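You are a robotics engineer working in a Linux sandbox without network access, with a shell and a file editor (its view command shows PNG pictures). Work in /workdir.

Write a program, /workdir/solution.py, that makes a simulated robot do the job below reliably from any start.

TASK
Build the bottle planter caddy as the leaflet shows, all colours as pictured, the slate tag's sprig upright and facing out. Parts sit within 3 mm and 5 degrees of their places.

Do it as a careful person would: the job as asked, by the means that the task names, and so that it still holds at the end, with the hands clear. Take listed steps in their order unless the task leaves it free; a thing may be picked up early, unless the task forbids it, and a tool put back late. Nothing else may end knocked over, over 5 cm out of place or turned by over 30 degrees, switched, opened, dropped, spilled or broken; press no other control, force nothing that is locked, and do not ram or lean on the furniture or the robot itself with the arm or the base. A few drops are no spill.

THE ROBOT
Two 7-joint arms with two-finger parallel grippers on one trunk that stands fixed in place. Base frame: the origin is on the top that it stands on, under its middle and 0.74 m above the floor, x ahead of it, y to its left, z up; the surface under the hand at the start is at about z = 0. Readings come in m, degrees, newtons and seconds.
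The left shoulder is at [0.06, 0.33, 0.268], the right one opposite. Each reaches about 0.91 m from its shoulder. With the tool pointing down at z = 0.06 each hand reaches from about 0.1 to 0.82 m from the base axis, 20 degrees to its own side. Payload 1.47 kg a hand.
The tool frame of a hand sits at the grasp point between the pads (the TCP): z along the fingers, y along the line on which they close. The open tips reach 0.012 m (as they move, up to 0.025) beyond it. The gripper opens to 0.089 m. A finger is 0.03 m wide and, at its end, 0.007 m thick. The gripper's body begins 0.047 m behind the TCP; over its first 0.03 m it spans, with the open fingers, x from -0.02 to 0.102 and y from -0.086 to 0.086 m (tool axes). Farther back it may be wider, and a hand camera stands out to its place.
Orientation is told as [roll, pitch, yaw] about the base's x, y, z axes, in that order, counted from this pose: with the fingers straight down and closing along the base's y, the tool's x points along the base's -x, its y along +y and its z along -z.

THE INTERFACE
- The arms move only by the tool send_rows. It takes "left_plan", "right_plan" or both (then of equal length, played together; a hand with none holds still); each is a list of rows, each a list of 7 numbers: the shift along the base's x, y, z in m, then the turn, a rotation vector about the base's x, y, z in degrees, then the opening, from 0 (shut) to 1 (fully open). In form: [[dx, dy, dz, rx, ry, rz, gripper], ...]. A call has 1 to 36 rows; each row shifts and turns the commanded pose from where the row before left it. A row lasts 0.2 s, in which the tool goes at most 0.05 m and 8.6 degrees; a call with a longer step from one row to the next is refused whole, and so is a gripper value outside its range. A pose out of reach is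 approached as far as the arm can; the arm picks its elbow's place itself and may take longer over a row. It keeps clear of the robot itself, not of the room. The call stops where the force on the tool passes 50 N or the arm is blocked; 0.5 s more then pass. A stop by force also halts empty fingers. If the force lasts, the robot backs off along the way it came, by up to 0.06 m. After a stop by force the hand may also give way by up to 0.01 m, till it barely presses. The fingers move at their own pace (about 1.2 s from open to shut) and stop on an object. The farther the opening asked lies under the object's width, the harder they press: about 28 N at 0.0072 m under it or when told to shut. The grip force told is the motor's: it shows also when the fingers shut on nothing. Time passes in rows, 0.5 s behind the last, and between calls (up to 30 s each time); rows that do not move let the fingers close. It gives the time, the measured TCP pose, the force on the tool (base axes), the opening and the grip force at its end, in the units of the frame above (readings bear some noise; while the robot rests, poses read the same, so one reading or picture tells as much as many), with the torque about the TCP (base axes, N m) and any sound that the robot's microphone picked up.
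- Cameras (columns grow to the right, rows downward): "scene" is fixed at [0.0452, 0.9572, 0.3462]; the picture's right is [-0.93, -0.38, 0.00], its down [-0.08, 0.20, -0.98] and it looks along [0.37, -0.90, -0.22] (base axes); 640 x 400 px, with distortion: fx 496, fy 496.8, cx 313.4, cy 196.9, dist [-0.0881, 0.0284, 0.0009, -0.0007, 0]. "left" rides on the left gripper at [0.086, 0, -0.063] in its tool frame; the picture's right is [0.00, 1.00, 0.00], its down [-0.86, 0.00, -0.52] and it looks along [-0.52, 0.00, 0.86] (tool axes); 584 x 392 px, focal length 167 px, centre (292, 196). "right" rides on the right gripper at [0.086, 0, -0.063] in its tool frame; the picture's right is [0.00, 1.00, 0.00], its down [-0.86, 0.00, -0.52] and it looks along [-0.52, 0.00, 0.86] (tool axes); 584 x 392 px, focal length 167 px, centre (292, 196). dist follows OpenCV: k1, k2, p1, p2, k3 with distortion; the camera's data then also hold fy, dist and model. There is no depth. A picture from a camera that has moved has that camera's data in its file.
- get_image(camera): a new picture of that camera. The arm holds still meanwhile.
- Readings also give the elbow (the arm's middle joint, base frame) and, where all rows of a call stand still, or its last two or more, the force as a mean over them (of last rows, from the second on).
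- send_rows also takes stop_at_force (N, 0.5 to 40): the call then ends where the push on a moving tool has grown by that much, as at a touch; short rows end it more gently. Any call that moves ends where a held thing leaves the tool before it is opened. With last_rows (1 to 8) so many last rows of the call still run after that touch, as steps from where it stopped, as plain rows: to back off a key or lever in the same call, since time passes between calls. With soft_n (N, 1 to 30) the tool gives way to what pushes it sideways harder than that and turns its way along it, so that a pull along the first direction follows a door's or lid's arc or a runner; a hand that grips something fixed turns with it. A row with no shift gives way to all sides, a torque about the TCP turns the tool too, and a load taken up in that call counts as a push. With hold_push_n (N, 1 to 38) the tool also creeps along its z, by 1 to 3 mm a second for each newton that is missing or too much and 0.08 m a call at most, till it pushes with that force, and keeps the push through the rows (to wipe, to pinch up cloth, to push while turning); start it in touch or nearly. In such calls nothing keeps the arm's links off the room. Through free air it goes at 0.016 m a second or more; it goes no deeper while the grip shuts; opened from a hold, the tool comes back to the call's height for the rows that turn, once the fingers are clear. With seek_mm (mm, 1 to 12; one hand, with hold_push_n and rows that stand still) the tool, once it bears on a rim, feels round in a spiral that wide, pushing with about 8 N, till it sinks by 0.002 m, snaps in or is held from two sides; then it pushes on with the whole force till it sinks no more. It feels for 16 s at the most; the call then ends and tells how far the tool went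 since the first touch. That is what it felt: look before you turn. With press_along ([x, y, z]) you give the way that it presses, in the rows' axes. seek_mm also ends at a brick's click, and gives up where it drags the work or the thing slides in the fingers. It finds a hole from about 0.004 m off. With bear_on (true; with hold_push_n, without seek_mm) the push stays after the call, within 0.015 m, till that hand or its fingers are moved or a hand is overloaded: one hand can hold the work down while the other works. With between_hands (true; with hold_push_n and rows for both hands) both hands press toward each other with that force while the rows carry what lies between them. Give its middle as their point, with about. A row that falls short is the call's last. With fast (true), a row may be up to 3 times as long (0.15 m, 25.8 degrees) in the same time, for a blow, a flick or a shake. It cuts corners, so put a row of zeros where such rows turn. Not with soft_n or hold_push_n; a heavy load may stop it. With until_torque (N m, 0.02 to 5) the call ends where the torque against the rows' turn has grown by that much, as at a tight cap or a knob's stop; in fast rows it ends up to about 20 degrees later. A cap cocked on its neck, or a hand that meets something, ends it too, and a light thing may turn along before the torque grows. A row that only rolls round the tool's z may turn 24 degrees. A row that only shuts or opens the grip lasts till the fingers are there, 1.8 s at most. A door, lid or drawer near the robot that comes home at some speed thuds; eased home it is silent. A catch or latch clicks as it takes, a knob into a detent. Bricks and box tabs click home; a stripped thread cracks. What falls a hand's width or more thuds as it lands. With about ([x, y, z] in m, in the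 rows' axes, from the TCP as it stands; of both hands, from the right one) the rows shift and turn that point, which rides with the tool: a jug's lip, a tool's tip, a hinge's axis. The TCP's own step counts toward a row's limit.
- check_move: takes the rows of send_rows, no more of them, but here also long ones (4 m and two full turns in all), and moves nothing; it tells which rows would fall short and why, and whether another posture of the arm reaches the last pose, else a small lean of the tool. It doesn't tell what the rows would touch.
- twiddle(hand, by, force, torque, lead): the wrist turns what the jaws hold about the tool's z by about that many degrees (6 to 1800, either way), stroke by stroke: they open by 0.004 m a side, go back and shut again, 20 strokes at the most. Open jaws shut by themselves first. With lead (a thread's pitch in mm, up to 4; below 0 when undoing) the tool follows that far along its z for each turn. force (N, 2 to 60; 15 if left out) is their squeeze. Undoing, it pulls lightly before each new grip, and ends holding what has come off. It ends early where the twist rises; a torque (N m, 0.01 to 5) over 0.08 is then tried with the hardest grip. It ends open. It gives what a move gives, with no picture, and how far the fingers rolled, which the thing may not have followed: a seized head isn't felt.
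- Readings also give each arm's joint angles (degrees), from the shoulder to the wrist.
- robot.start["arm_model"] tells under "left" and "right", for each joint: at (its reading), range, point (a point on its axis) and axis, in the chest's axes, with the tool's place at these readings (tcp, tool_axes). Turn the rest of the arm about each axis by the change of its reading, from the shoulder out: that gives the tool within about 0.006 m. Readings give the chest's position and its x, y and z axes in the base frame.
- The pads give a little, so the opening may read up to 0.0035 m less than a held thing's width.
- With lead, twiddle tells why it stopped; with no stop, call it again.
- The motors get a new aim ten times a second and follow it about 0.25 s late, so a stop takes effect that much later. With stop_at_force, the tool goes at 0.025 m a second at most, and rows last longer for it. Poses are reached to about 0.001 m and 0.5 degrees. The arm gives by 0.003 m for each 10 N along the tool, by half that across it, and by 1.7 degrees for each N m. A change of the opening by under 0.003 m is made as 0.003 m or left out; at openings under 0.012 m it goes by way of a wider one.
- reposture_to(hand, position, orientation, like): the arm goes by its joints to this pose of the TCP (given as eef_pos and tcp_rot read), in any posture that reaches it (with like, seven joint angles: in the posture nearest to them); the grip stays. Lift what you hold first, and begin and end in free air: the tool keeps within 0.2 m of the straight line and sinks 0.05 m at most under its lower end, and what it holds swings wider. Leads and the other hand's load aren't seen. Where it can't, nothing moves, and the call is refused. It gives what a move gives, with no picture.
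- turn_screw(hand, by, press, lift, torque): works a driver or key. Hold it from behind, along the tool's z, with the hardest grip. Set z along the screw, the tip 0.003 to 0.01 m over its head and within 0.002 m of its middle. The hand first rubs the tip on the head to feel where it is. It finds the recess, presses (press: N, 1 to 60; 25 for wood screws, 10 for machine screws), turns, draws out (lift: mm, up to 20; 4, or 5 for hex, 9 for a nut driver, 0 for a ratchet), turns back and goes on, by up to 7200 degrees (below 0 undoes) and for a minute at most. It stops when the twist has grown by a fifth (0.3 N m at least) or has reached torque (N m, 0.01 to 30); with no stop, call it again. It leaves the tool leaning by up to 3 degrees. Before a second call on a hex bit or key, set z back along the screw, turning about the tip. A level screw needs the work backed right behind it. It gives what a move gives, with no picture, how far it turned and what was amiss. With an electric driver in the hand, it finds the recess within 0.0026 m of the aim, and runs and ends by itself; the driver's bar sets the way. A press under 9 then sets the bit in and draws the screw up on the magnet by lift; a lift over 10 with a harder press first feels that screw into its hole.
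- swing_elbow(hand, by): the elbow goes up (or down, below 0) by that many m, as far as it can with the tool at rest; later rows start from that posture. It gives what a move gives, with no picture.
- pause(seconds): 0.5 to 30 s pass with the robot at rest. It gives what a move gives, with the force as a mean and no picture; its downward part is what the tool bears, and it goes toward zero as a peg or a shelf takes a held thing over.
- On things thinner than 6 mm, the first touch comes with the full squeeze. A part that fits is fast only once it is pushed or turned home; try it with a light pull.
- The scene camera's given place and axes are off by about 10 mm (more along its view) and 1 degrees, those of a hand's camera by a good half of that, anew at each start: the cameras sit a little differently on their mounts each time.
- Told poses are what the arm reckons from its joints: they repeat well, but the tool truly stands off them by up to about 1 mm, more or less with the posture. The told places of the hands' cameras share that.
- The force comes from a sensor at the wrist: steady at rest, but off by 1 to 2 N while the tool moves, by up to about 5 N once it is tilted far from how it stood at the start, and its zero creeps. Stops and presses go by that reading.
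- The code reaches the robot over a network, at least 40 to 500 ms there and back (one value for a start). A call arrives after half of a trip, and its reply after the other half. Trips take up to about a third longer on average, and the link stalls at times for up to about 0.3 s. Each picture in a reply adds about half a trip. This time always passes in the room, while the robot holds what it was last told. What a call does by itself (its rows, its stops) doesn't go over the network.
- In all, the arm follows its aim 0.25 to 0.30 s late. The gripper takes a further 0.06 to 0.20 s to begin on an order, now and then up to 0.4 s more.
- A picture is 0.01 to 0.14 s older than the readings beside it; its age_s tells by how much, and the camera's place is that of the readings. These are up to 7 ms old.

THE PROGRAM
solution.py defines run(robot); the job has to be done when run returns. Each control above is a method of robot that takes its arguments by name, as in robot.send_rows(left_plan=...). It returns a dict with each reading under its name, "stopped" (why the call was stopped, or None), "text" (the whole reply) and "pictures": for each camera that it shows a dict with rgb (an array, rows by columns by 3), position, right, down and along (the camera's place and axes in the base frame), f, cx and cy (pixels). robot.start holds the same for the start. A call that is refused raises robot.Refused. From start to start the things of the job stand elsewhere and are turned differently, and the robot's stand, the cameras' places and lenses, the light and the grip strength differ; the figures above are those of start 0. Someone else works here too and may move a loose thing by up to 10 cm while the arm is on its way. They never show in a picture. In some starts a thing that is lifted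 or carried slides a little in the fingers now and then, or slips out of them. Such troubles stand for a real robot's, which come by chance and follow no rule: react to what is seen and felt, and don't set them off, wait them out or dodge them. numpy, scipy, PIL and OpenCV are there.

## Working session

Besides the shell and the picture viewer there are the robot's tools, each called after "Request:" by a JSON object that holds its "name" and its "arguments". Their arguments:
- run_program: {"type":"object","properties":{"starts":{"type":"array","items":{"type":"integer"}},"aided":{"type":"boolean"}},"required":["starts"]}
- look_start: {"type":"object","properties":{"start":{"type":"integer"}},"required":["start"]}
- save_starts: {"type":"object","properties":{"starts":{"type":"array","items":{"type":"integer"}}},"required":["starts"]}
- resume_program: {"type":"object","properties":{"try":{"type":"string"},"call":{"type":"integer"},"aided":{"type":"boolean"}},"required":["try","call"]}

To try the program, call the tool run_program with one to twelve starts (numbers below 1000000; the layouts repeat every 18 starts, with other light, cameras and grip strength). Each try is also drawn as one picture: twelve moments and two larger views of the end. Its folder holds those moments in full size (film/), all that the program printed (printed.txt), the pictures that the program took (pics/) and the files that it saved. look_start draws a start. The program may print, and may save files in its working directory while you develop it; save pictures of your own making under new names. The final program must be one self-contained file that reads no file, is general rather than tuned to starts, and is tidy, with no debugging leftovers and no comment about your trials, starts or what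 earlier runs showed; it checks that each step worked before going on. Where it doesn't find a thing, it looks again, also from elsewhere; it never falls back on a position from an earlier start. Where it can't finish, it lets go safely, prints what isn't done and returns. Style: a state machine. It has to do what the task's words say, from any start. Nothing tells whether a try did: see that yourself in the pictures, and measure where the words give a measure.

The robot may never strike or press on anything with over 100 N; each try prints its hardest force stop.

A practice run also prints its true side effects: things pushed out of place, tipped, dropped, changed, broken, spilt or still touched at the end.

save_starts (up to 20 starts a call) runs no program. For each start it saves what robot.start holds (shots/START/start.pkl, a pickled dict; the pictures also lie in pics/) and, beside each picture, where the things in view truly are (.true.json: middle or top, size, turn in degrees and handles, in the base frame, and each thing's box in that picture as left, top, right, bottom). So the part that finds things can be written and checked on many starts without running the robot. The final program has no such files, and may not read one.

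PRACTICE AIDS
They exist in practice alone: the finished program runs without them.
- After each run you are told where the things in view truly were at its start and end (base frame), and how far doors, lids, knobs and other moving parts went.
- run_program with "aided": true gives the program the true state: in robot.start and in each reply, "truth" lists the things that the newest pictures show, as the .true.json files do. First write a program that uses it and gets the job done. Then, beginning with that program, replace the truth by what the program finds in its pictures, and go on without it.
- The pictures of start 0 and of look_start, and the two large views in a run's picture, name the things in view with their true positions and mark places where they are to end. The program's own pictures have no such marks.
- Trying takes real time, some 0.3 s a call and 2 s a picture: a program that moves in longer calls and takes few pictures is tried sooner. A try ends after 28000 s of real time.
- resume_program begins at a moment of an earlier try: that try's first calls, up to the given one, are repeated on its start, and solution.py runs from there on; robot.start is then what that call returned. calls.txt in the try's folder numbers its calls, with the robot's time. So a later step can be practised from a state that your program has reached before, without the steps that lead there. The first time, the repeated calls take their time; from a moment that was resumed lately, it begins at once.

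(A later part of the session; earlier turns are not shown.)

```bash
cd /workdir/dev; cat p7_job.py
```

```text
# -------------------------------------------------------------------------------- the job

SURVEY_HEIGHT = 0.35
SURVEY_ARCS = {'left': ((0.27, -60, 100, 7), (0.52, 90, -50, 11)), 'right': ((0.27, -40, 70, 6), (0.52, 60, -15, 7))}
FOUR_SIDES = (45, 135, 225, 315)
FOLDED, PARKED = 0.29, 0.47
SLIDES = np.arange(0, 22, 3) * MM
PECKS = np.array([(0, 0), (1, 0), (-1, 0), (0, 1), (0, -1), (1, 1), (-1, -1), (1, -1), (-1, 1),
                  (2, 0), (-2, 0), (0, 2), (0, -2)]) * 1.1 * MM
AUDITS = {PLANT: NECK, TAG: PLANT, BOARD: PLANT, HANDLE: PLANT}  # before a part of one kind, those of the other are checked
MOST_LEAN = {NECK: 3.5, PLANT: 5}
MOST_TRIES = 20


class Job:
    """The state machine.  Each state is a method that returns the next state, or None at the end."""

    def __init__(self, robot):
        self.robot = robot
        self.arms = [Arm(robot, 'left'), Arm(robot, 'right')]
        self.parts = leaflet_parts()
        self.base = self.part = self.parts[0]
        self.scene = Scene(self.parts, [arm.shoulder[:2] for arm in self.arms])
        self.transfer = None
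        self.gripped = None     # the pose of the part in the tool frame when it was taken
        self.held = None        # and its pose there now
        self.setbacks = 0       # the troubles since it was taken
        self.audited = None     # the kind of part that was last checked, if there has been no trouble since

    def run(self):
        state = self.survey
        while state:
            try:
                state = state()
            except (Trouble, self.robot.Refused) as trouble:
                print(f'{self.part.name}: {trouble}')
                self.part.tries, self.audited = self.part.tries + 1, None
                state = None if state == self.finish else self.recover if self.part.tries < MOST_TRIES else self.finish
        missing = [part.name for part in self.parts if not part.seated]
        print(f'Not done: {", ".join(missing)}.' if missing else 'The caddy is built.')

    # States

    def survey(self):
        """Looks over the whole bench, calibrates the cameras, and finds the parts and the obstacles.

        The tag stands in the tightest spot, so its surroundings are looked at from all sides.
        """
        for arm in self.arms:
            arm.move([lifted(arm.pose, max(SURVEY_HEIGHT - arm.pose[2, 3], MM))])
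        self.park(self.arms[1])
        views = self.look_over_bench()
        for arm in self.arms:
            own = [view for view in views if view.camera is arm.camera]
            balance_colour(arm.camera, own)
            calibrate_on_features(arm.camera, own)
        locate([self.base], views, Area(*BENCH), self.scene.known())
        if self.base.pose is None:
            self.base.tries += 6
            raise Trouble('not found')
        self.calibrate_on_base(best_views(views, self.base.middle(), 16))
        locate(self.parts[1:], views, Area(*BENCH), self.scene.known())
        for part in self.scene.known(self.scene.trunk):
            if part.kind is TAG:
                part.pose = part.pose @ turn('z', 180 * (part.pose[0, 1] < 0))
                views += self.look_round(self.nearest_arm(part.middle()), part.middle(), 0.33, range(30, 360, 60))
            part.fallen = part.pose[2, 2] < 0.99
            part.origin = None if part.fallen else part.pose
        self.scene.map_the_rest(views)
        return self.lay_base

    def lay_base(self):
        """Looks at the base from near by, and has it moved if it lies where the job can't be done."""
        for arm in self.arms[:]:
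            if np.linalg.norm(self.base.middle() - arm.shoulder) < 0.7:
                self.calibrate_on_base(self.look_round(arm, self.base.middle(), 0.14, FOUR_SIDES))
        self.base.waypoint = better_place_for_base(self.scene, self.arms, self.parts)
        self.base.seated = self.base.waypoint is None
        return self.choose

    def choose(self):
        """Takes the next of the leaflet's steps."""
        part = self.part = next((part for part in self.parts if not part.seated), self.part)
        if part.seated or part.tries >= MOST_TRIES:
            return self.finish
        if self.base.pose is None or part.pose is None:
            return self.search
        return self.plan if part.askew or AUDITS.get(part.kind) in (None, self.audited) else self.audit

    def audit(self):
        """Necks and succulents sit like ball joints.  Any that leans is to be seated anew, before more is built over it."""
        self.audited, centre = AUDITS[self.part.kind], self.base.middle()
        views = self.look_round(self.nearest_arm(centre), centre, 0.2, range(30, 360, 60))
        self.measure_work(views)
        for part in self.parts:
            if part.kind is self.audited and part.reseats < 2:
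                taller = [other for other in self.scene.known(part) if other.top() > part.top() - 5 * MM]
                covered = any(np.linalg.norm(other.middle() - part.middle()) < 0.05 for other in taller)
                print('  lean', part.name, covered, round(lean(part, views, taller), 1))
                if not covered and lean(part, views, taller) > MOST_LEAN[part.kind]:
                    print(f'{part.name}: it leans')
                    part.seated, part.askew, part.reseats = False, True, part.reseats + 1
        return self.choose

    def search(self):
        """Looks for the base or the part round where it was, or else over the whole bench, and then from near by."""
        part = self.base if self.base.pose is None else self.part
        others = [other for other in self.scene.known(*self.load) if not (other.seated and part is self.base)]
        views = []
        if part.last_seen is not None:
            centre = apply(part.last_seen, part.shape.middle[None])[0]
            views = self.look_round(self.nearest_arm(centre), centre, 0.3, range(30, 360, 60), aside=0.05)
            relocate(part, views, Area(centre[:2] - 0.4, centre[:2] + 0.4), others)
            if part.pose is None and part is not self.base and confirmed(part, self.goal(), views):
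                part.pose = self.goal()
        if part.pose is None and not self.load:
            views += self.look_over_bench()
            relocate(part, views, Area(*BENCH), others)
        if part.pose is None:
            self.part.tries += 5
            raise Trouble(f'the {part.name} is not to be found')
        if part is self.base:
            self.move_work(part.last_seen, part.pose)
            return self.carry if self.load else self.lay_base if self.part is self.base else self.choose
        return self.inspect

    def inspect(self):
        """Looks at the part from near by and from all sides, to tell how it lies."""
        part, centre = self.part, self.part.middle()
        views = self.look_round(self.nearest_arm(centre), centre, 0.13, range(30, 360, 60), aside=0.04)
        if np.linalg.norm((self.goal() - part.pose)[:2, 3]) < 0.07 and confirmed(part, self.goal(), views):
            part.pose, part.seated = self.goal(), not (part.askew and part.kind.funnel)
            return self.probe if part.kind is CUP and part.fallen else self.choose
        reach, part.last_seen = part.shape.size + 0.06, part.pose
        relocate(part, views, Area(centre[:2] - reach, centre[:2] + reach), self.scene.known(part))
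        if part.pose is None:
            raise Trouble('it is not where it seemed to be')
        if part.kind is CUP and not part.fallen and part.pose[:3, 2] @ part.last_seen[:3, 2] < 0:
            part.pose = part.pose @ OVERTURNS[CUP]
        if part.kind is TAG:
            part.pose = turn_to_sprig(part.pose, max(views, key=lambda view: abs(unit(view.eye - centre) @ part.pose[:3, 1])))
        return self.choose

    def plan(self):
        """Chooses an arm and a grip with which the robot can fetch the part and set it down."""
        part = self.part
        for attempt in range(24):
            if attempt % 6 == 0 and part is not self.base:
                part.waypoint = None
                part.waypoint = halfway_place(self.scene, self.arms, part, self.goal())
            options = transfers(self.scene, self.arms, part, part.pose, self.goal())
            if not options:
                break
            self.transfer = options[0]
            self.use(self.transfer.arm)
            if all(self.arm.can_follow(legs) for legs in self.rehearsals()):
                return self.approach
        if part is self.base:
            part.seated = True
            return self.choose
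        part.tries += 2
        part.lose()
        raise Trouble('no grip serves to fetch it and set it down')

    def approach(self):
        """Hovers over the part and makes sure that it is still where it was."""
        part, arm = self.part, self.arm
        part.tries += 1
        arm.opening = FULL_OPENING
        self.travel(self.hover(self.pick_pose()))
        view = arm.look()
        merit, frame = measure(part, part.pose, [view], self.scene.known(part), 2 if part.askew else 4, part.askew)
        print('  seen', part.name, round(merit, 2), round(part.merit, 2), np.round(difference(part.pose, frame)[:3] * 1000, 1))
        if merit < part.least_merit():
            part.lose()
            raise Trouble('it is not where it was')
        expected, part.pose = part.pose, turn_to_sprig(frame, view) if part.kind is TAG else frame
        return self.choose if misfit(part, part.pose, expected) > 8 * MM else self.grip

    def grip(self):
        """Lowers the open fingers round the part, feeling for anything in the way, and shuts them."""
        part, arm, grip = self.part, self.arm, self.transfer.grip
        pick = self.pick_pose()
        lead = shift(*0.03 * unit(UP - pick[2, 1] * pick[:3, 1])) @ pick
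        arm.opening = grip.opening
        arm.move([lifted(lead, max(arm.pose[2, 3] - lead[2, 3] - 0.01, 0))], 5 * MM)
        if arm.send([lead, pick], 4 * MM, stop_at_force=5) and arm.pose[2, 3] > pick[2, 3] + 3 * MM:
            arm.refused.append(pick)
            raise Trouble('the fingers met something on their way down')
        arm.settle(pick, tolerance=0.7 * MM)
        arm.open_to(grip.width - 12 * MM)
        if not self.holding():
            raise Trouble(f'the fingers shut to {arm.width:.3f} m')
        self.setbacks = 0
        held = inverse(arm.pose) @ part.pose @ self.transfer.taken
        if part is self.base:
            self.held = held
            return self.slide_base
        held[1, 3] -= apply(held, grip.middle[None])[0, 1]
        frame = fit(part.shape, arm.pose @ held, [arm.look()], (2, 0.4, 2, 0.3, 1.5, 0.3), 4 * MM, about=arm.pose)[0]
        self.held = self.gripped = inverse(arm.pose) @ frame
        self.rise()
        return self.carry

    def slide_base(self):
        """Slides the base over the bench, held by the wood between two of its pockets."""
        arm, base = self.arm, self.base
        arm.send([base.waypoint @ inverse(self.held)], 2 * MM)
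        base.pose, base.seated = arm.pose @ self.held, True
        self.let_go()
        self.calibrate_on_base(self.look_round(arm, base.middle(), 0.14, (90, 180, 270)))
        return self.choose

    def carry(self):
        """Brings the part over its place, and looks at how it lies in the fingers and where the base is."""
        part, arm = self.part, self.arm
        for _ in range(8):
            costs = self.placing_costs(self.goal())
            if np.isinf(costs.min()):
                break
            self.transfer.placed = part.kind.twins[costs.argmin()]
            over = self.hover(self.place_pose(), part.kind.depth)
            if arm.can_follow(self.way_to(over) + [[over, self.place_pose()]]):
                self.travel(over)
                if not self.sight() and part.waypoint is None:
                    aside = self.base.pose[:3, 1] * np.sign((arm.shoulder - over[:3, 3]) @ self.base.pose[:3, 1])
                    self.travel(shift(*0.06 * aside + 0.02 * UP) @ over)
                    self.sight()
                    self.travel(over)
                return self.seat
        raise Trouble('no way to set it down as it is held')

    def seat(self):
        """Lowers the part into its place by touch.  Where it lands on the rim, tries again a little to one side."""
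        part, arm, depth = self.part, self.arm, self.part.kind.depth
        arm.settle(lifted(self.place_pose(), self.height()), self.held, tolerance=1.5 * MM)
        if arm.send([lifted(self.place_pose(), depth + 6 * MM)], 4 * MM, stop_at_force=4):
            arm.move([lifted(arm.pose, 6 * MM)], 3 * MM)
        for along, across in PECKS if part.waypoint is None else PECKS[:1]:
            self.sight()
            closing = arm.pose[:3, 1]
            place = shift(*along * np.cross(closing, UP) + across * closing) @ self.place_pose()
            arm.settle(lifted(place, self.height()), self.held)
            arm.send([lifted(place, -3 * MM)], MM, stop_at_force=3)
            self.check_hold()
            if self.height() < depth and part.waypoint is None:
                arm.press()
            self.check_hold()
            self.measure_load(arm.look())
            print('  seated?', round(misfit(part, part.pose, self.goal()) * 1000, 1), round(self.height() * 1000, 1))
            if misfit(part, part.pose, self.goal()) < depth / 2:
                return self.release
            arm.move([lifted(arm.pose, max(depth - self.height(), 0) + 5 * MM)], 3 * MM)
        if part.waypoint is not None:
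            arm.refused.append(self.place_pose())
        raise Trouble('it does not go in')

    def release(self):
        """Lets go and draws back."""
        part, next_state = self.part, self.verify if self.part.waypoint is None else self.inspect
        part.pose, part.waypoint, part.askew = self.goal() @ self.transfer.placed, None, False
        self.let_go()
        return next_state

    def verify(self):
        """Checks that the part sits in its place."""
        part = self.part
        part.seated = confirmed(part, part.pose, [self.arm.look()])
        return self.inspect if not part.seated else self.probe if part.kind is CUP and part.fallen else self.choose

    def probe(self):
        """Feels with shut fingers whether a cup stands in its pocket with its mouth up.  Glass hardly shows that."""
        part, arm, self.transfer = self.part, self.arm, None
        tools = shift(*part.middle()[:2], part.top() + tip_reach(0) - BITE) @ ANY_TURN @ TOOL_DOWN
        tool = tools[np.argmin(pose_costs(self.scene, arm, tools, 0, part) + np.abs(arm.stations(tools)[:, 3] - arm.station[3]) / 500)]
        self.travel(self.hover(tool))
        arm.open_to(0)
        arm.send([tool], 2 * MM, stop_at_force=4)
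        if arm.pose[2, 3] > tool[2, 3] + BITE / 2:
            part.pose, part.seated = part.pose @ OVERTURNS[CUP], False
        part.fallen = False
        self.let_go()
        return self.choose

    def recover(self):
        """Draws the hand back after any trouble.  With the part still in hand it tries again, then puts it aside."""
        if self.load and self.part is not self.base and self.holding() and self.setbacks < 7:
            self.setbacks += 1
            self.rise()
            if self.setbacks > 2 or self.part.waypoint is not None:
                self.part.waypoint = min(vacant_places(self.scene, self.part), default=None,
                                         key=lambda place: self.placing_costs(place).min() + 4 * (1 - place[2, 2]))
            return self.search if self.base.pose is None else self.carry
        if self.load:
            self.put_down()
        self.let_go()
        self.arm.untangle()
        return self.choose if self.base.merit else self.survey

    def finish(self):
        """Leaves the hands empty and clear of the work."""
        if self.load:
            self.put_down()
            self.let_go()
        self.park(self.arm)

    # Helpers

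    @property
    def arm(self):
        """The arm at work.  The other one is parked."""
        return self.arms[0]

    @property
    def load(self):
        return () if self.held is None else (self.part,)

    def use(self, arm):
        if arm is not self.arm:
            self.park(self.arm)
            self.arms.reverse()
            arm.swing_to((FOLDED, *arm.station[1:]))

    def nearest_arm(self, point):
        return self.arm if self.load else min(self.arms, key=lambda arm: np.linalg.norm(point - arm.shoulder) + 0.1 * (arm is not self.arm))

    def park(self, arm):
        """Swings the folded arm to its own side, then stretches it so that its elbow leaves the middle free."""
        station = np.array([FOLDED, 85 * arm.side, 0.38, 180, 0, 0])
        legs = self.route(arm, station, hand_skin(arm.opening))
        if legs is not None:
            arm.follow(legs)
            arm.swing_to((PARKED, *station[1:]))

    def skin(self):
        """Points on the hand and its load, in the tool frame."""
        if self.held is None:
            return hand_skin(FULL_OPENING)
        return np.vstack([hand_skin(self.transfer.grip.opening), apply(self.held, self.part.shape.skin)])

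    def route(self, arm, station, skin):
        """The first clear way to a station that the robot says it can follow, or else the first clear one."""
        first = None
        for legs in routes(self.scene, arm, arm.station, station, skin, *self.load):
            if not legs or arm.shortfall(legs) is None:
                return legs
            first = first or legs
        return first

    def way_to(self, tool):
        legs = self.route(self.arm, self.arm.stations(tool[None])[0], self.skin())
        if legs is None:
            self.arm.refused.append(tool)
            raise Trouble('no clear way')
        return legs

    def travel(self, tool):
        self.arm.follow(self.way_to(tool), 40 * MM if self.held is None else 30 * MM)
        self.check_hold()

    def hover(self, tool, least=0.0):
        """The pose over this one at which the hand and its load are above all that stands near."""
        points = apply(tool, self.skin())
        start = max(least + 15 * MM, self.scene.ceiling() + 15 * MM - points[:, 2].min())
        for height in start + np.arange(0, 0.25, 5 * MM):
            if self.scene.gap(points + height * UP, *self.load).min() > 12 * MM and (
                    self.held is not None or points[:, 2].min() + height > self.part.top() + 25 * MM):
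                break
        return self.arm.within_reach(lifted(tool, height)[None])[0]

    def rise(self):
        """Lifts the load clear of its place.  One that leans in a slot is first drawn out along its own axis."""
        axis = (self.arm.pose @ self.held)[:3, 2]
        drawn = shift(*BASE_TOP * (axis - axis[2] * UP) * (axis[2] > 0.8)) @ self.arm.pose
        over = self.hover(drawn, self.part.kind.depth)
        self.arm.move([lifted(drawn, BASE_TOP * max(axis[2], 0.8)), over], 10 * MM)
        self.check_hold()

    def put_down(self):
        """Lowers whatever the hand still holds till it touches, and gives the part up as lost."""
        if self.holding():
            self.arm.send([lifted(self.arm.pose, -self.arm.pose[2, 3])], 4 * MM, stop_at_force=4)
        self.part.pose, self.part.askew = self.arm.pose @ self.held, self.part is not self.base
        self.part.lose()

    def let_go(self):
        """Opens the fingers a little and lifts them above the part."""
        arm = self.arm
        if self.transfer and arm.opening < self.transfer.grip.width:
            arm.open_to(self.transfer.grip.width + RELEASE_PLAY)
        self.held = None
        points = apply(arm.pose, hand_skin(arm.opening))
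        top = max(TALLEST_LOOSE, self.part.top() if self.part.pose is not None else 0)
        arm.send(arm.within_reach(lifted(arm.pose, max(top + 0.03 - points[:, 2].min(), 0.01))[None]), 10 * MM)
        arm.opening = FULL_OPENING

    def holding(self):
        return max(self.transfer.grip.width - 6 * MM, 0.7 * MM) < self.arm.width < self.transfer.grip.width + 4 * MM

    def check_hold(self):
        if self.held is not None:
            self.part.pose = self.arm.pose @ self.held
            if not self.holding():
                raise Trouble('it has left the fingers')

    def goal(self):
        """Where the present part is to go."""
        if self.part.waypoint is not None:
            return self.part.waypoint
        if self.part.kind is HANDLE:
            left, right = (apply(part.pose, BOARD_SHOULDER * UP[None])[0] for part in self.parts if part.kind is BOARD)
            return shift(*(left + right) / 2) @ turn('z', np.degrees(np.arctan2(*(right - left)[1::-1])))
        return self.base.pose @ self.part.seat

    def pick_pose(self):
        return self.part.pose @ self.transfer.taken @ self.transfer.grip.tool

    def place_pose(self):
        return self.goal() @ self.transfer.placed @ inverse(self.held)

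    def placing_costs(self, goal):
        """How awkward it is to set the load down at a goal, for each of its twins."""
        tools = goal @ self.part.kind.twins @ inverse(self.held)
        return (pose_costs(self.scene, self.arm, tools, self.transfer.grip.width + RELEASE_PLAY, self.part)
                + np.abs(self.arm.stations(tools)[:, 3] - self.arm.station[3]) / 500)

    def height(self):
        """How far the load is above its place."""
        return self.arm.pose[2, 3] - self.place_pose()[2, 3]

    def rehearsals(self):
        """Rough ways from where the hand is to where it will take the part, and to where it will leave it."""
        for tool in (self.pick_pose(), self.goal() @ self.transfer.placed @ self.transfer.grip.tool):
            end = self.arm.stations(tool[None])[0]
            end[2] = max(self.arm.station[2], end[2] + 0.09)
            across = self.arm.sweep(self.arm.station, end)
            yield [across, [across[-1], tool]]

    def look_from(self, tools):
        """A list with a picture from the first of these poses that is clear; empty if none is."""
        points = apply(tools, self.skin())
        clear = ((self.scene.gap(points, *self.load).min(1) > TRAVEL_GAP) & (points[..., 2].min(1) > self.scene.ceiling() + 15 * MM)
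                 & (self.arm.dislike(tools) < 9))
        if not clear.any():
            return []
        self.travel(tools[clear.argmax()])
        view = self.arm.look()
        view.load = [copy.copy(part) for part in self.load]
        return [view]

    def look_over_bench(self):
        """Pictures from two arcs for each arm.  Those taken so far tell how far ahead there is room."""
        views = []
        for arm in self.arms[:]:
            self.use(arm)
            for radius, first, last, count in SURVEY_ARCS[arm.name]:
                way, farthest = 1 if last > first else -1, back_edge(views) - 0.1 if views else np.inf
                for i, azimuth in enumerate(np.linspace(first, last, count)):
                    spin = 180 - 90 * way + (-30, 0, 30, 0)[i % 4]
                    tools = arm.poses([(radius, azimuth, SURVEY_HEIGHT, spin, -10 * way * (i % 2), 8 - 8 * (i % 3))])
                    tools[:, 0, 3] = np.minimum(tools[:, 0, 3], farthest)
                    views += self.look_from(tools)
        return views

    def look_round(self, arm, point, height, spins, aside=0.0):
        """Pictures from above a point, with the camera on different sides of it and the hand that far aside."""
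        self.use(arm)
        radius, azimuth = arm.stations(shift(*point)[None] @ TOOL_DOWN)[0, :2]
        views = []
        for spin in spins if arm.station[3] < 180 else spins[::-1]:
            stations = [(max(radius, 0.24 + aside), azimuth, z, spin, 0, 0) for z in np.arange(height, 0.46, 0.02)]
            views += self.look_from(arm.within_reach(arm.poses(stations) @ shift(aside, 0, 0)))
        return views

    def calibrate_on_base(self, views):
        cameras = [arm.camera for arm in self.arms if any(view.camera is arm.camera for view in views)]
        self.base.pose = fit(BASE.shape, self.base.pose, views, (10, 10, 0.2, 0.05, 0.05, 5),
                             blockers=self.scene.known(self.base), cameras=cameras)[0]

    def move_work(self, before, after):
        """Notes a new pose of the base, and of what stands in it."""
        for part in self.scene.known(self.base):
            if part.seated:
                part.pose = after @ inverse(before) @ part.pose
        self.base.pose, self.base.seated = after, True

    def measure_load(self, view):
        """Measures how far the part has slid down between the fingers.  In a funnel that does not matter."""
        part, tool = self.part, self.arm.pose
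        if not part.kind.funnel:
            spread = (1.5, 0.4, 2, 0.3, 4 if part.kind is HANDLE else 1.5, 0.3)
            starts = [lifted(tool @ self.gripped, -slide) for slide in SLIDES] + [tool @ self.held]
            frames, supports = zip(*[fit(part.shape, start, [view], spread, 3 * MM, about=tool) for start in starts])
            best = np.argmax(np.nan_to_num(supports) - 4 * np.array([np.linalg.norm((frame - starts[-1])[:3, 3]) for frame in frames]))
            print('  held', part.name, np.int32(np.nan_to_num(supports) * 100), best, np.round(difference(self.gripped, inverse(tool) @ frames[best]) * ([1000] * 3 + [57.3] * 3), 1))
            self.held = inverse(tool) @ frames[best]
        part.pose = tool @ self.held

    def measure_work(self, views):
        """Measures the base and the boards in it.  Tells whether the pictures show enough of them."""
        frame, support = fit(BASE.shape, self.base.pose, views, (3, 3, 0.3, 0.05, 0.05, 1), 4 * MM, self.scene.known(self.base, *self.load))
        print('  base', round(support, 2), np.round(difference(self.base.pose, frame) * ([1000] * 3 + [57.3] * 3), 1))
        if np.isnan(support):
            return False
        if support < 0.35:
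            self.base.lose()
            raise Trouble('the base has moved')
        self.move_work(self.base.pose, frame)
        for board in self.parts:
            if board.kind is BOARD and board.seated and self.part.kind is HANDLE:
                frame, support = fit(board.shape, board.pose, views, (0.3, 0.3, 0.3, 0.5, 0.5, 0.5), 3 * MM, about=board.pose)
                print('  board', round(support, 2), np.round((apply(frame, BOARD_SHOULDER * UP[None]) - apply(board.pose, BOARD_SHOULDER * UP[None]))[0] * 1000, 1))
                board.pose = frame if support > 0.4 else board.pose
        return True

    def sight(self):
        """Measures the load and the work in one picture.  Tells whether the work shows in it."""
        view = self.arm.look()
        self.measure_load(view)
        view.load = [copy.copy(part) for part in self.load]
        return self.part.waypoint is None and self.measure_work([view])


def run(robot):
    Job(robot).run()
```

```bash
cd /workdir/dev; cat p1_geometry.py p2_kit.py
```

```text
"""Builds the bottle planter caddy with two arms, guided by the hand cameras.

The job is a state machine (class Job).  It surveys the table, then takes the leaflet's steps
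in order; each part is planned for, looked at, gripped, carried, seated and checked.
Lengths are in metres and angles in degrees.  A pose is a 4 x 4 matrix in the robot's base frame.
"""
import copy
import functools
import itertools
import re

import cv2
import numpy as np
from scipy import ndimage
from scipy.optimize import least_squares
from scipy.spatial.transform import Rotation, Slerp

MM = 0.001
UP = np.array([0.0, 0.0, 1.0])


# ---------------------------------------------------------------------------------- poses

def pose(rotation=np.eye(3), place=(0, 0, 0)):
    result = np.eye(4)
    result[:3, :3], result[:3, 3] = rotation, place
    return result


def stack(rotations, places):
    result = np.tile(np.eye(4), (len(places), 1, 1))
    result[:, :3, :3], result[:, :3, 3] = rotations.as_matrix(), places
    return result


def shift(x, y, z):
    return pose(place=(x, y, z))


def lifted(frame, height):
    return shift(0, 0, height) @ frame


def turn(axes, degrees):
    return pose(Rotation.from_euler(axes, degrees, degrees=True).as_matrix())


def nudge(step):
    """The pose for a shift and a rotation vector (radians)."""
    return pose(Rotation.from_rotvec(step[3:]).as_matrix(), step[:3])


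def difference(start, end):
    """The shift and the rotation vector (radians) from one pose to another, in base axes."""
    return np.r_[end[:3, 3] - start[:3, 3], Rotation.from_matrix(end[:3, :3] @ start[:3, :3].T).as_rotvec()]


def apply(frame, points):
    return points @ np.swapaxes(frame[..., :3, :3], -1, -2) + frame[..., None, :3, 3]


def unit(vectors):
    return vectors / np.maximum(np.linalg.norm(vectors, axis=-1, keepdims=True), 1e-12)


def angle_between(a, b):
    return np.degrees(np.arccos(np.clip(np.sum(unit(a) * unit(b), -1), -1, 1)))


inverse = np.linalg.inv
TOOL_DOWN = turn('y', 180)


# --------------------------------------------------------------------------------- solids

def line(start, end, pitch=4 * MM):
    """Samples of a straight edge: rows of a point and its tangent."""
    start, end = np.asarray(start, float), np.asarray(end, float)
    count = int(np.clip(np.linalg.norm(end - start) / pitch, 2, 30))
    along = (np.arange(count)[:, None] + 1) / (count + 1)
    return np.c_[start + along * (end - start), np.tile(unit(end - start), (count, 1))]


def circle(x, y, z, radius, count=36):
    angle = np.arange(count) * 2 * np.pi / count
    cos, sin = np.cos(angle), np.sin(angle)
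    return np.c_[x + radius * cos, y + radius * sin, z + 0 * cos, -sin, cos, 0 * cos]


def rectangle(x, y, z, length, width):
    corners = [(x + i * length / 2, y + j * width / 2, z) for i, j in ((1, 1), (-1, 1), (-1, -1), (1, -1))]
    return np.vstack([line(corners[i - 1], corners[i]) for i in range(4)])


class Box:
    """A block between two corners, given in millimetres."""

    def __init__(self, corner, opposite):
        self.low, self.high = np.sort([corner, opposite], axis=0) * MM
        self.corners = np.array(list(itertools.product(*zip(self.low, self.high))))

    def distance(self, points):
        beyond = np.maximum(self.low - points, points - self.high)
        return np.linalg.norm(np.maximum(beyond, 0), axis=-1) + np.minimum(beyond.max(-1), 0)

    def skin(self, pitch):
        steps = [np.linspace(a, b, int((b - a) / pitch) + 2) for a, b in zip(self.low, self.high)]
        points = np.array(list(itertools.product(*steps)))
        return points[self.distance(points) > -1e-6]

    def edges(self):
        return np.vstack([line(a, b) for a, b in itertools.combinations(self.corners, 2) if np.sum(a != b) == 1])

    def limbs(self, eye):
        return np.zeros((0, 6))


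class Cone:
    """A cylinder or truncated cone round the z axis, given in millimetres."""

    def __init__(self, bottom, bottom_radius, top, top_radius):
        self.z, self.radius = np.array([bottom, top]) * MM, np.array([bottom_radius, top_radius]) * MM
        self.slope = (top_radius - bottom_radius) / (top - bottom)
        self.corners = np.vstack([circle(0, 0, z, r, 24)[:, :3] for z, r in zip(self.z, self.radius)])

    def radius_at(self, z):
        return self.radius[0] + self.slope * (z - self.z[0])

    def distance(self, points):
        z = points[..., 2]
        side = (np.hypot(points[..., 0], points[..., 1]) - self.radius_at(z)) / np.hypot(1, self.slope)
        end = np.maximum(self.z[0] - z, z - self.z[1])
        return np.where(np.minimum(side, end) > 0, np.hypot(side, end), np.maximum(side, end))

    def skin(self, pitch):
        levels = np.linspace(*self.z, int(np.ptp(self.z) / pitch) + 2)
        return np.vstack([circle(0, 0, z, self.radius_at(z), 12)[:, :3] for z in levels])

    def limbs(self, eye):
        """The two lines along which the side turns away from the eye."""
        ratio = self.radius_at(eye[2]) / max(np.hypot(eye[0], eye[1]), 1e-6)
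        if abs(ratio) > 0.9:
            return np.zeros((0, 6))
        angles = np.arctan2(eye[1], eye[0]) + np.array([-1, 1]) * np.arccos(ratio)
        return np.vstack([line(*[(r * np.cos(a), r * np.sin(a), z) for z, r in zip(self.z, self.radius)])
                          for a in angles])


class Shape:
    """A rigid body: convex solids, and the sharp edges that a camera can see on it."""

    def __init__(self, solids, edges=(np.zeros((0, 6)),), pitch=12 * MM):
        self.solids, self.edges = solids, np.vstack(edges)
        self.corners = np.vstack([solid.corners for solid in solids])
        self.skin = np.vstack([solid.skin(pitch) for solid in solids])
        self.middle = (self.corners.min(0) + self.corners.max(0)) / 2
        self.extent = np.ptp(self.corners, axis=0)
        self.size = np.linalg.norm(self.corners - self.middle, axis=1).max()

    def distance(self, points):
        return np.min([solid.distance(points) for solid in self.solids], axis=0)

    def surface(self, count):
        """Evenly spread points on the surface, and the outward normals there."""
        points = np.vstack([solid.skin(4 * MM) for solid in self.solids])
        points = points[self.distance(points) > -MM]
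        chosen, distances = [0], np.inf
        while len(chosen) < count:
            distances = np.minimum(distances, np.linalg.norm(points - points[chosen[-1]], axis=1))
            chosen.append(distances.argmax())
        steps = 1.5 * MM * np.eye(3)
        return points[chosen], unit(self.distance(points[chosen, None] + steps) - self.distance(points[chosen, None] - steps))

    def outline(self, eye):
        """The edge samples that the body itself does not hide from the eye."""
        samples = np.vstack([self.edges] + [solid.limbs(eye) for solid in self.solids])
        steps = np.array([2, 4, 7, 11, 16, 22, 30, 40, 52])[:, None, None] * MM
        depth = self.distance(samples[:, :3] + steps * unit(eye - samples[:, :3])).min(0)
        return samples[depth > -0.2 * MM]


# ---------------------------------------------------------------------------- the gripper

FULL_OPENING = 89 * MM
FINGER_HALF_WIDTH = 15 * MM
HAND_BODY = [Box((-24, -53, -47), (30, 53, -77)), Box((-37, -53, -77), (37, 53, -150)),
             Box((75, -16, -62), (113, 16, -99)), Box((37, -16, -95), (100, 16, -135)),
             Box((-42, -42, -150), (42, 42, -230))]
BODY_SKIN = np.vstack([solid.skin(pitch * MM) for solid, pitch in zip(HAND_BODY, (12, 16, 12, 16, 25))])


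def tip_reach(width):
    """How far the fingertips stand beyond the TCP at this opening."""
    return np.interp(width, np.array([0, 30, 54, 66, 78, 89]) * MM, np.array([25, 24.5, 22, 20, 16.5, 12]) * MM)


def fingers(width):
    """The solids of both fingers with their links, in the tool frame."""
    pad, tip = width / 2 / MM, tip_reach(width) / MM
    pieces = ((15, 0, 8, 0, 12), (15, 0, 12, 12, 40), (16, 0, 20, 40, 50), (16, 0, 29, 50, 62), (9, 8, 46, 56, 90))
    return [Box((-half, side * (pad + inner), tip - low), (half, side * (pad + outer), tip - high))
            for side in (1, -1) for half, inner, outer, low, high in pieces]


@functools.lru_cache(maxsize=None)
def hand_skin(width):
    return np.vstack([BODY_SKIN] + [solid.skin(9 * MM) for solid in fingers(width)])


# -------------------------------------------------------------------------------- the kit
# Each part has its origin in the middle of its foot, with z up as it stands in the caddy.

BASE_TOP, BASE_FLOOR = 34 * MM, 14 * MM
POCKETS = [(x * MM, 8 * MM) for x in (-70, 0, 70)]
MORTISES = [(x * MM, 0.0) for x in (-122, 122)]
TAG_SLOT = (0.0, -39 * MM)
RACK_FLOOR = 12 * MM
NECK_ABOVE_CUP, PLANT_ABOVE_NECK = 17.5 * MM, 48.5 * MM
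POT_HEIGHT, BOARD_SHOULDER = 36 * MM, 185 * MM
NECK_PIVOT, LEAF_TIPS, LEAF_LEVER = 66 * MM, 42 * MM, 23 * MM

# A colour: a path in the plane of log(red / green) and log(blue / green), the path's half width,
# and the range of log brightness against the table.
COLOURS = {
    'green glass': ([(-0.6, -0.46), (-1.6, -1.38)], 0.18, (-2.6, 0.6)),
    'amber glass': ([(0.75, -0.55), (0.97, -0.98), (1.35, -0.45), (0.9, -0.42)], 0.17, (-2.0, 1.0)),
    'blue glass': ([(-0.2, 0.62), (-0.5, 1.3), (-0.17, 1.0), (-0.15, 1.65)], 0.18, (-2.4, 1.0)),
    'green plant': ([(-0.3, -0.5), (-0.6, -1.15)], 0.17, (-5.0, -1.6)),
    'purple plant': ([(0.45, 0.4), (0.9, 0.9)], 0.2, (-5.0, -1.6)),
    'yellow plant': ([(0.33, -0.75), (0.4, -1.35)], 0.16, (-4.2, -0.9)),
    'pot': ([(0.1, -0.1), (0.23, -0.35)], 0.09, (-3.8, -1.6)),
    'light wood': ([(0.23, -0.1), (0.35, -0.38)], 0.09, (-1.3, 0.7)),
    'wood': ([(0.26, -0.17), (0.72, -0.78)], 0.1, (-2.9, 0.5)),
    'walnut': ([(0.1, 0.23), (0.33, -0.04), (0.5, -0.2)], 0.075, (-2.6, -0.1)),
    'slate': ([(-0.04, 0.24), (0.1, -0.1)], 0.12, (-4.5, -1.1)),
}


class Hold:
    """Where the pads may take a part: their middle and the part's width there (mm), the tool's yaw
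    and roll, the angles by which it may lean about the line on which the pads close, and a cost."""

    def __init__(self, middle, width, yaw=0, roll=0, leans=range(-50, 51, 10), cost=0.0):
        self.frame = shift(*np.multiply(middle, MM)) @ turn('xz', (roll, yaw))
        self.width, self.leans, self.cost = width * MM, leans, cost


class Kind:
    """What the parts of one kind share.

    rests: the poses in which it usually lies (a tilt and a level), before any turn about the vertical.
    perches: the tilts at which it may be put down on the table, to be taken anew.
    twins: the turns that leave the part looking the same.
    depth: how far it sinks into its seat.
    funnel: whether that seat is a cone in which it has to centre itself.
    """

    def __init__(self, name, shape, rests, perches, twins, holds, depth=BASE_TOP - BASE_FLOOR, funnel=False):
        self.name, self.shape, self.twins, self.holds = name, shape, np.array(twins), holds
        self.depth, self.funnel = depth, funnel
        self.rests = [self.resting(tilt, level) for tilt, level in rests]
        self.perches = [self.resting(tilt, 0) for tilt in perches]
        self.round = len(twins) > 4

    def resting(self, tilt, level):
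        """The pose at which the tilted part stands on a level, with its middle over the origin."""
        frame = turn('xy', tilt) @ shift(*-self.shape.middle)
        return lifted(frame, level - apply(frame, self.shape.corners)[:, 2].min())


def block_shape(boxes, marks=()):
    return Shape(boxes, [box.edges() for box in boxes] + list(marks))


def rim(height):
    return [circle(0, 0, height * MM, 27 * MM), circle(0, 0, height * MM, 24 * MM)]


NO_TURN = [np.eye(4)]
HALF_TURN = [np.eye(4), turn('z', 180)]
ANY_TURN = [turn('z', angle) for angle in range(0, 360, 10)]
STANDING, IN_RACK = ((0, 0), 0), ((0, 0), RACK_FLOOR)
STEEP = [*range(60, 181, 15), *range(-165, -59, 15)]

BASE = Kind('base',
            Shape([Box((-140, -52, 0), (140, 52, 34))],
                  [rectangle(0, 0, BASE_TOP, 280 * MM, 104 * MM), rectangle(*TAG_SLOT, BASE_TOP, 61.2 * MM, 5.8 * MM)]
                  + [circle(*at, BASE_TOP, 27.75 * MM) for at in POCKETS]
                  + [rectangle(*at, BASE_TOP, 12.6 * MM, 44.6 * MM) for at in MORTISES]),
            [STANDING], [], NO_TURN,
            [Hold((x, 8, 29), 23, yaw, leans=[0]) for x in (-35, 35) for yaw in (-90, 90)])
CUP = Kind('cup',
           Shape([Cone(0, 27, 70, 27)], rim(70) + [circle(0, 0, 0, 27 * MM)]),
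           [STANDING, ((0, 90), 0)], [(0, 0), (0, 90)], ANY_TURN,
           [Hold((0, 0, 52), 54), Hold((0, 0, 30), 54, leans=STEEP, cost=2), Hold((0, 0, 35), 70, roll=90, leans=[0], cost=4)])
NECK = Kind('neck',
            Shape([Cone(0, 11, 30, 11), Cone(30, 11, 55, 27), Cone(55, 27, 80, 27)], rim(80) + [circle(0, 0, 0, 11 * MM, 12)]),
            [STANDING, IN_RACK, ((0, 73.8), 0), ((0, 180), 0)], [(0, 0), (0, 73.8), (0, 90)], ANY_TURN,
            [Hold((0, 0, 68), 54), Hold((0, 0, 66), 54, leans=STEEP, cost=2), Hold((0, 0, 12), 22, leans=STEEP, cost=3),
             Hold((0, 0, 40), 80, roll=90, leans=[0], cost=5)],
            depth=70 * MM - NECK_ABOVE_CUP, funnel=True)
PLANT = Kind('succulent',
             Shape([Cone(0, 19, 36, 20.5), Cone(36, 23, 48, 23), Cone(48, 23, 60, 12)],
                   [circle(0, 0, 0, 19 * MM), circle(0, 0, 46 * MM, 23 * MM)]),
             [STANDING, ((0, 80), 0)], [(0, 0), (0, 80), (0, 90)], ANY_TURN,
             [Hold((0, 0, 48), 50), Hold((0, 0, 16), 40, leans=STEEP, cost=2), Hold((0, 0, 31), 62, roll=90, leans=[0], cost=5)],
             depth=80 * MM - PLANT_ABOVE_NECK, funnel=True)
TAG = Kind('tag',
           block_shape([Box((-30, -2.5, 0), (30, 2.5, 50))]),
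           [IN_RACK, STANDING, ((90, 0), 0)], [(0, 0), (0, 90), (0, -90)], NO_TURN,
           [Hold((0, y, 43), 60, 90, leans=range(-35, 1, 5), cost=-y / 20) for y in (0, -4, -8)]
           + [Hold((0, -16.2 * side, 41), 60, 90 * side, leans=[-45, -40], cost=3) for side in (1, -1)]
           + [Hold((0, 0, 42), 5, yaw, leans=[-20, 0, 20], cost=1) for yaw in (0, 180)]
           + [Hold((0, 0, 25), 5, yaw, leans=[-135, -45, 45, 135], cost=3) for yaw in (0, 180)])
BOARD = Kind('end board',
             block_shape([Box((-6, -22, 0), (6, 22, 185)), Box((-6, -8, 185), (6, 8, 205))]),
             [IN_RACK, ((0, 90), 0)], [(0, 90)], HALF_TURN,
             [Hold((0, 0, 160), 12, 90), Hold((0, 0, 165), 44, cost=0.5)]
             + [Hold((-14, 0, z), 44, leans=range(-55, -34, 5), cost=cost) for z, cost in ((160, 2), (120, 3))]
             + [Hold((-6.5, 0, z), 44, yaw, leans=[-90 * side], cost=3) for z in (50, 100, 150) for yaw, side in ((0, 1), (180, -1))])
HANDLE = Kind('handle',
              block_shape([Box((-140, -16, 0), (140, 16, 14))], [rectangle(*at, 14 * MM, 12.8 * MM, 16.8 * MM) for at in MORTISES]),
              [IN_RACK, STANDING], [(0, 0), (55, 0), (-55, 0)], HALF_TURN,
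              [Hold((x, 0, 14), 32, leans=[0], cost=abs(x + 35) / 30) for x in (-20, -35, -50, -90)]
              + [Hold((x, 0, 9), 34, roll=roll, leans=[0], cost=2) for x in (-20, -35, -50) for roll in (-12, 12)]
              + [Hold((x, -10 * side, 7), 14, roll=90 * side, leans=[0], cost=3) for x in (0, -50) for side in (1, -1)])
TRUNK = Kind('trunk', Shape([Cone(0, 46, 90, 46), Box((-110, -32, 85), (72, 32, 108)), Box((-70, -25, 108), (20, 25, 900))]),
             [], [], NO_TURN, [])


class Part:
    """One part of the kit, with its seat in the base's frame."""

    def __init__(self, name, kind, colour, seat=None):
        self.name, self.kind, self.colour, self.seat = name, kind, colour, seat
        self.shape = kind.shape
        self.pose = None        # where it is, if that is known
        self.last_seen = None   # where it was when it was lost
        self.origin = None      # where it stood at first
        self.waypoint = None    # where it is to go before it goes to its seat
        self.merit = 0.0        # how well the pictures showed it at first
        self.askew = False      # whether it may lean on something
        self.fallen = False     # whether it may have fallen over, so that its ends may be mistaken
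        self.tries, self.reseats, self.seated = 0, 0, False

    def middle(self):
        return apply(self.pose, self.shape.middle[None])[0]

    def top(self):
        return apply(self.pose, self.shape.corners)[:, 2].max()

    def least_merit(self):
        """How well a picture has to show it to be believed.  A part that has given trouble may lie so that it shows badly."""
        return 0.37 * self.merit * 0.94 ** self.tries

    def lose(self):
        self.last_seen, self.pose, self.waypoint = self.pose, None, None
        self.seated, self.fallen = False, True


def leaflet_parts():
    """The parts in the leaflet's order.  Colours run from left to right as seen from the tag."""
    glasses, plants = ('green', 'amber', 'blue'), ('green', 'purple', 'yellow')
    neck_level = BASE_FLOOR + NECK_ABOVE_CUP
    rows = ((CUP, glasses, 'glass', BASE_FLOOR), (NECK, glasses, 'glass', neck_level),
            (PLANT, plants, 'plant', neck_level + PLANT_ABOVE_NECK))
    parts = [Part('base', BASE, 'light wood')]
    for kind, hues, stuff, level in rows:
        parts += [Part(f'{hue} {kind.name}', kind, f'{hue} {stuff}', shift(*at, level)) for hue, at in zip(hues, POCKETS)]
    parts.append(Part('slate tag', TAG, 'slate', shift(*TAG_SLOT, BASE_FLOOR)))
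    parts += [Part(f'{side} end board', BOARD, 'wood', shift(*at, BASE_FLOOR)) for side, at in zip(('left', 'right'), MORTISES)]
    parts.append(Part('handle', HANDLE, 'walnut', shift(0, 0, BASE_FLOOR + BOARD_SHOULDER)))
    return parts
```

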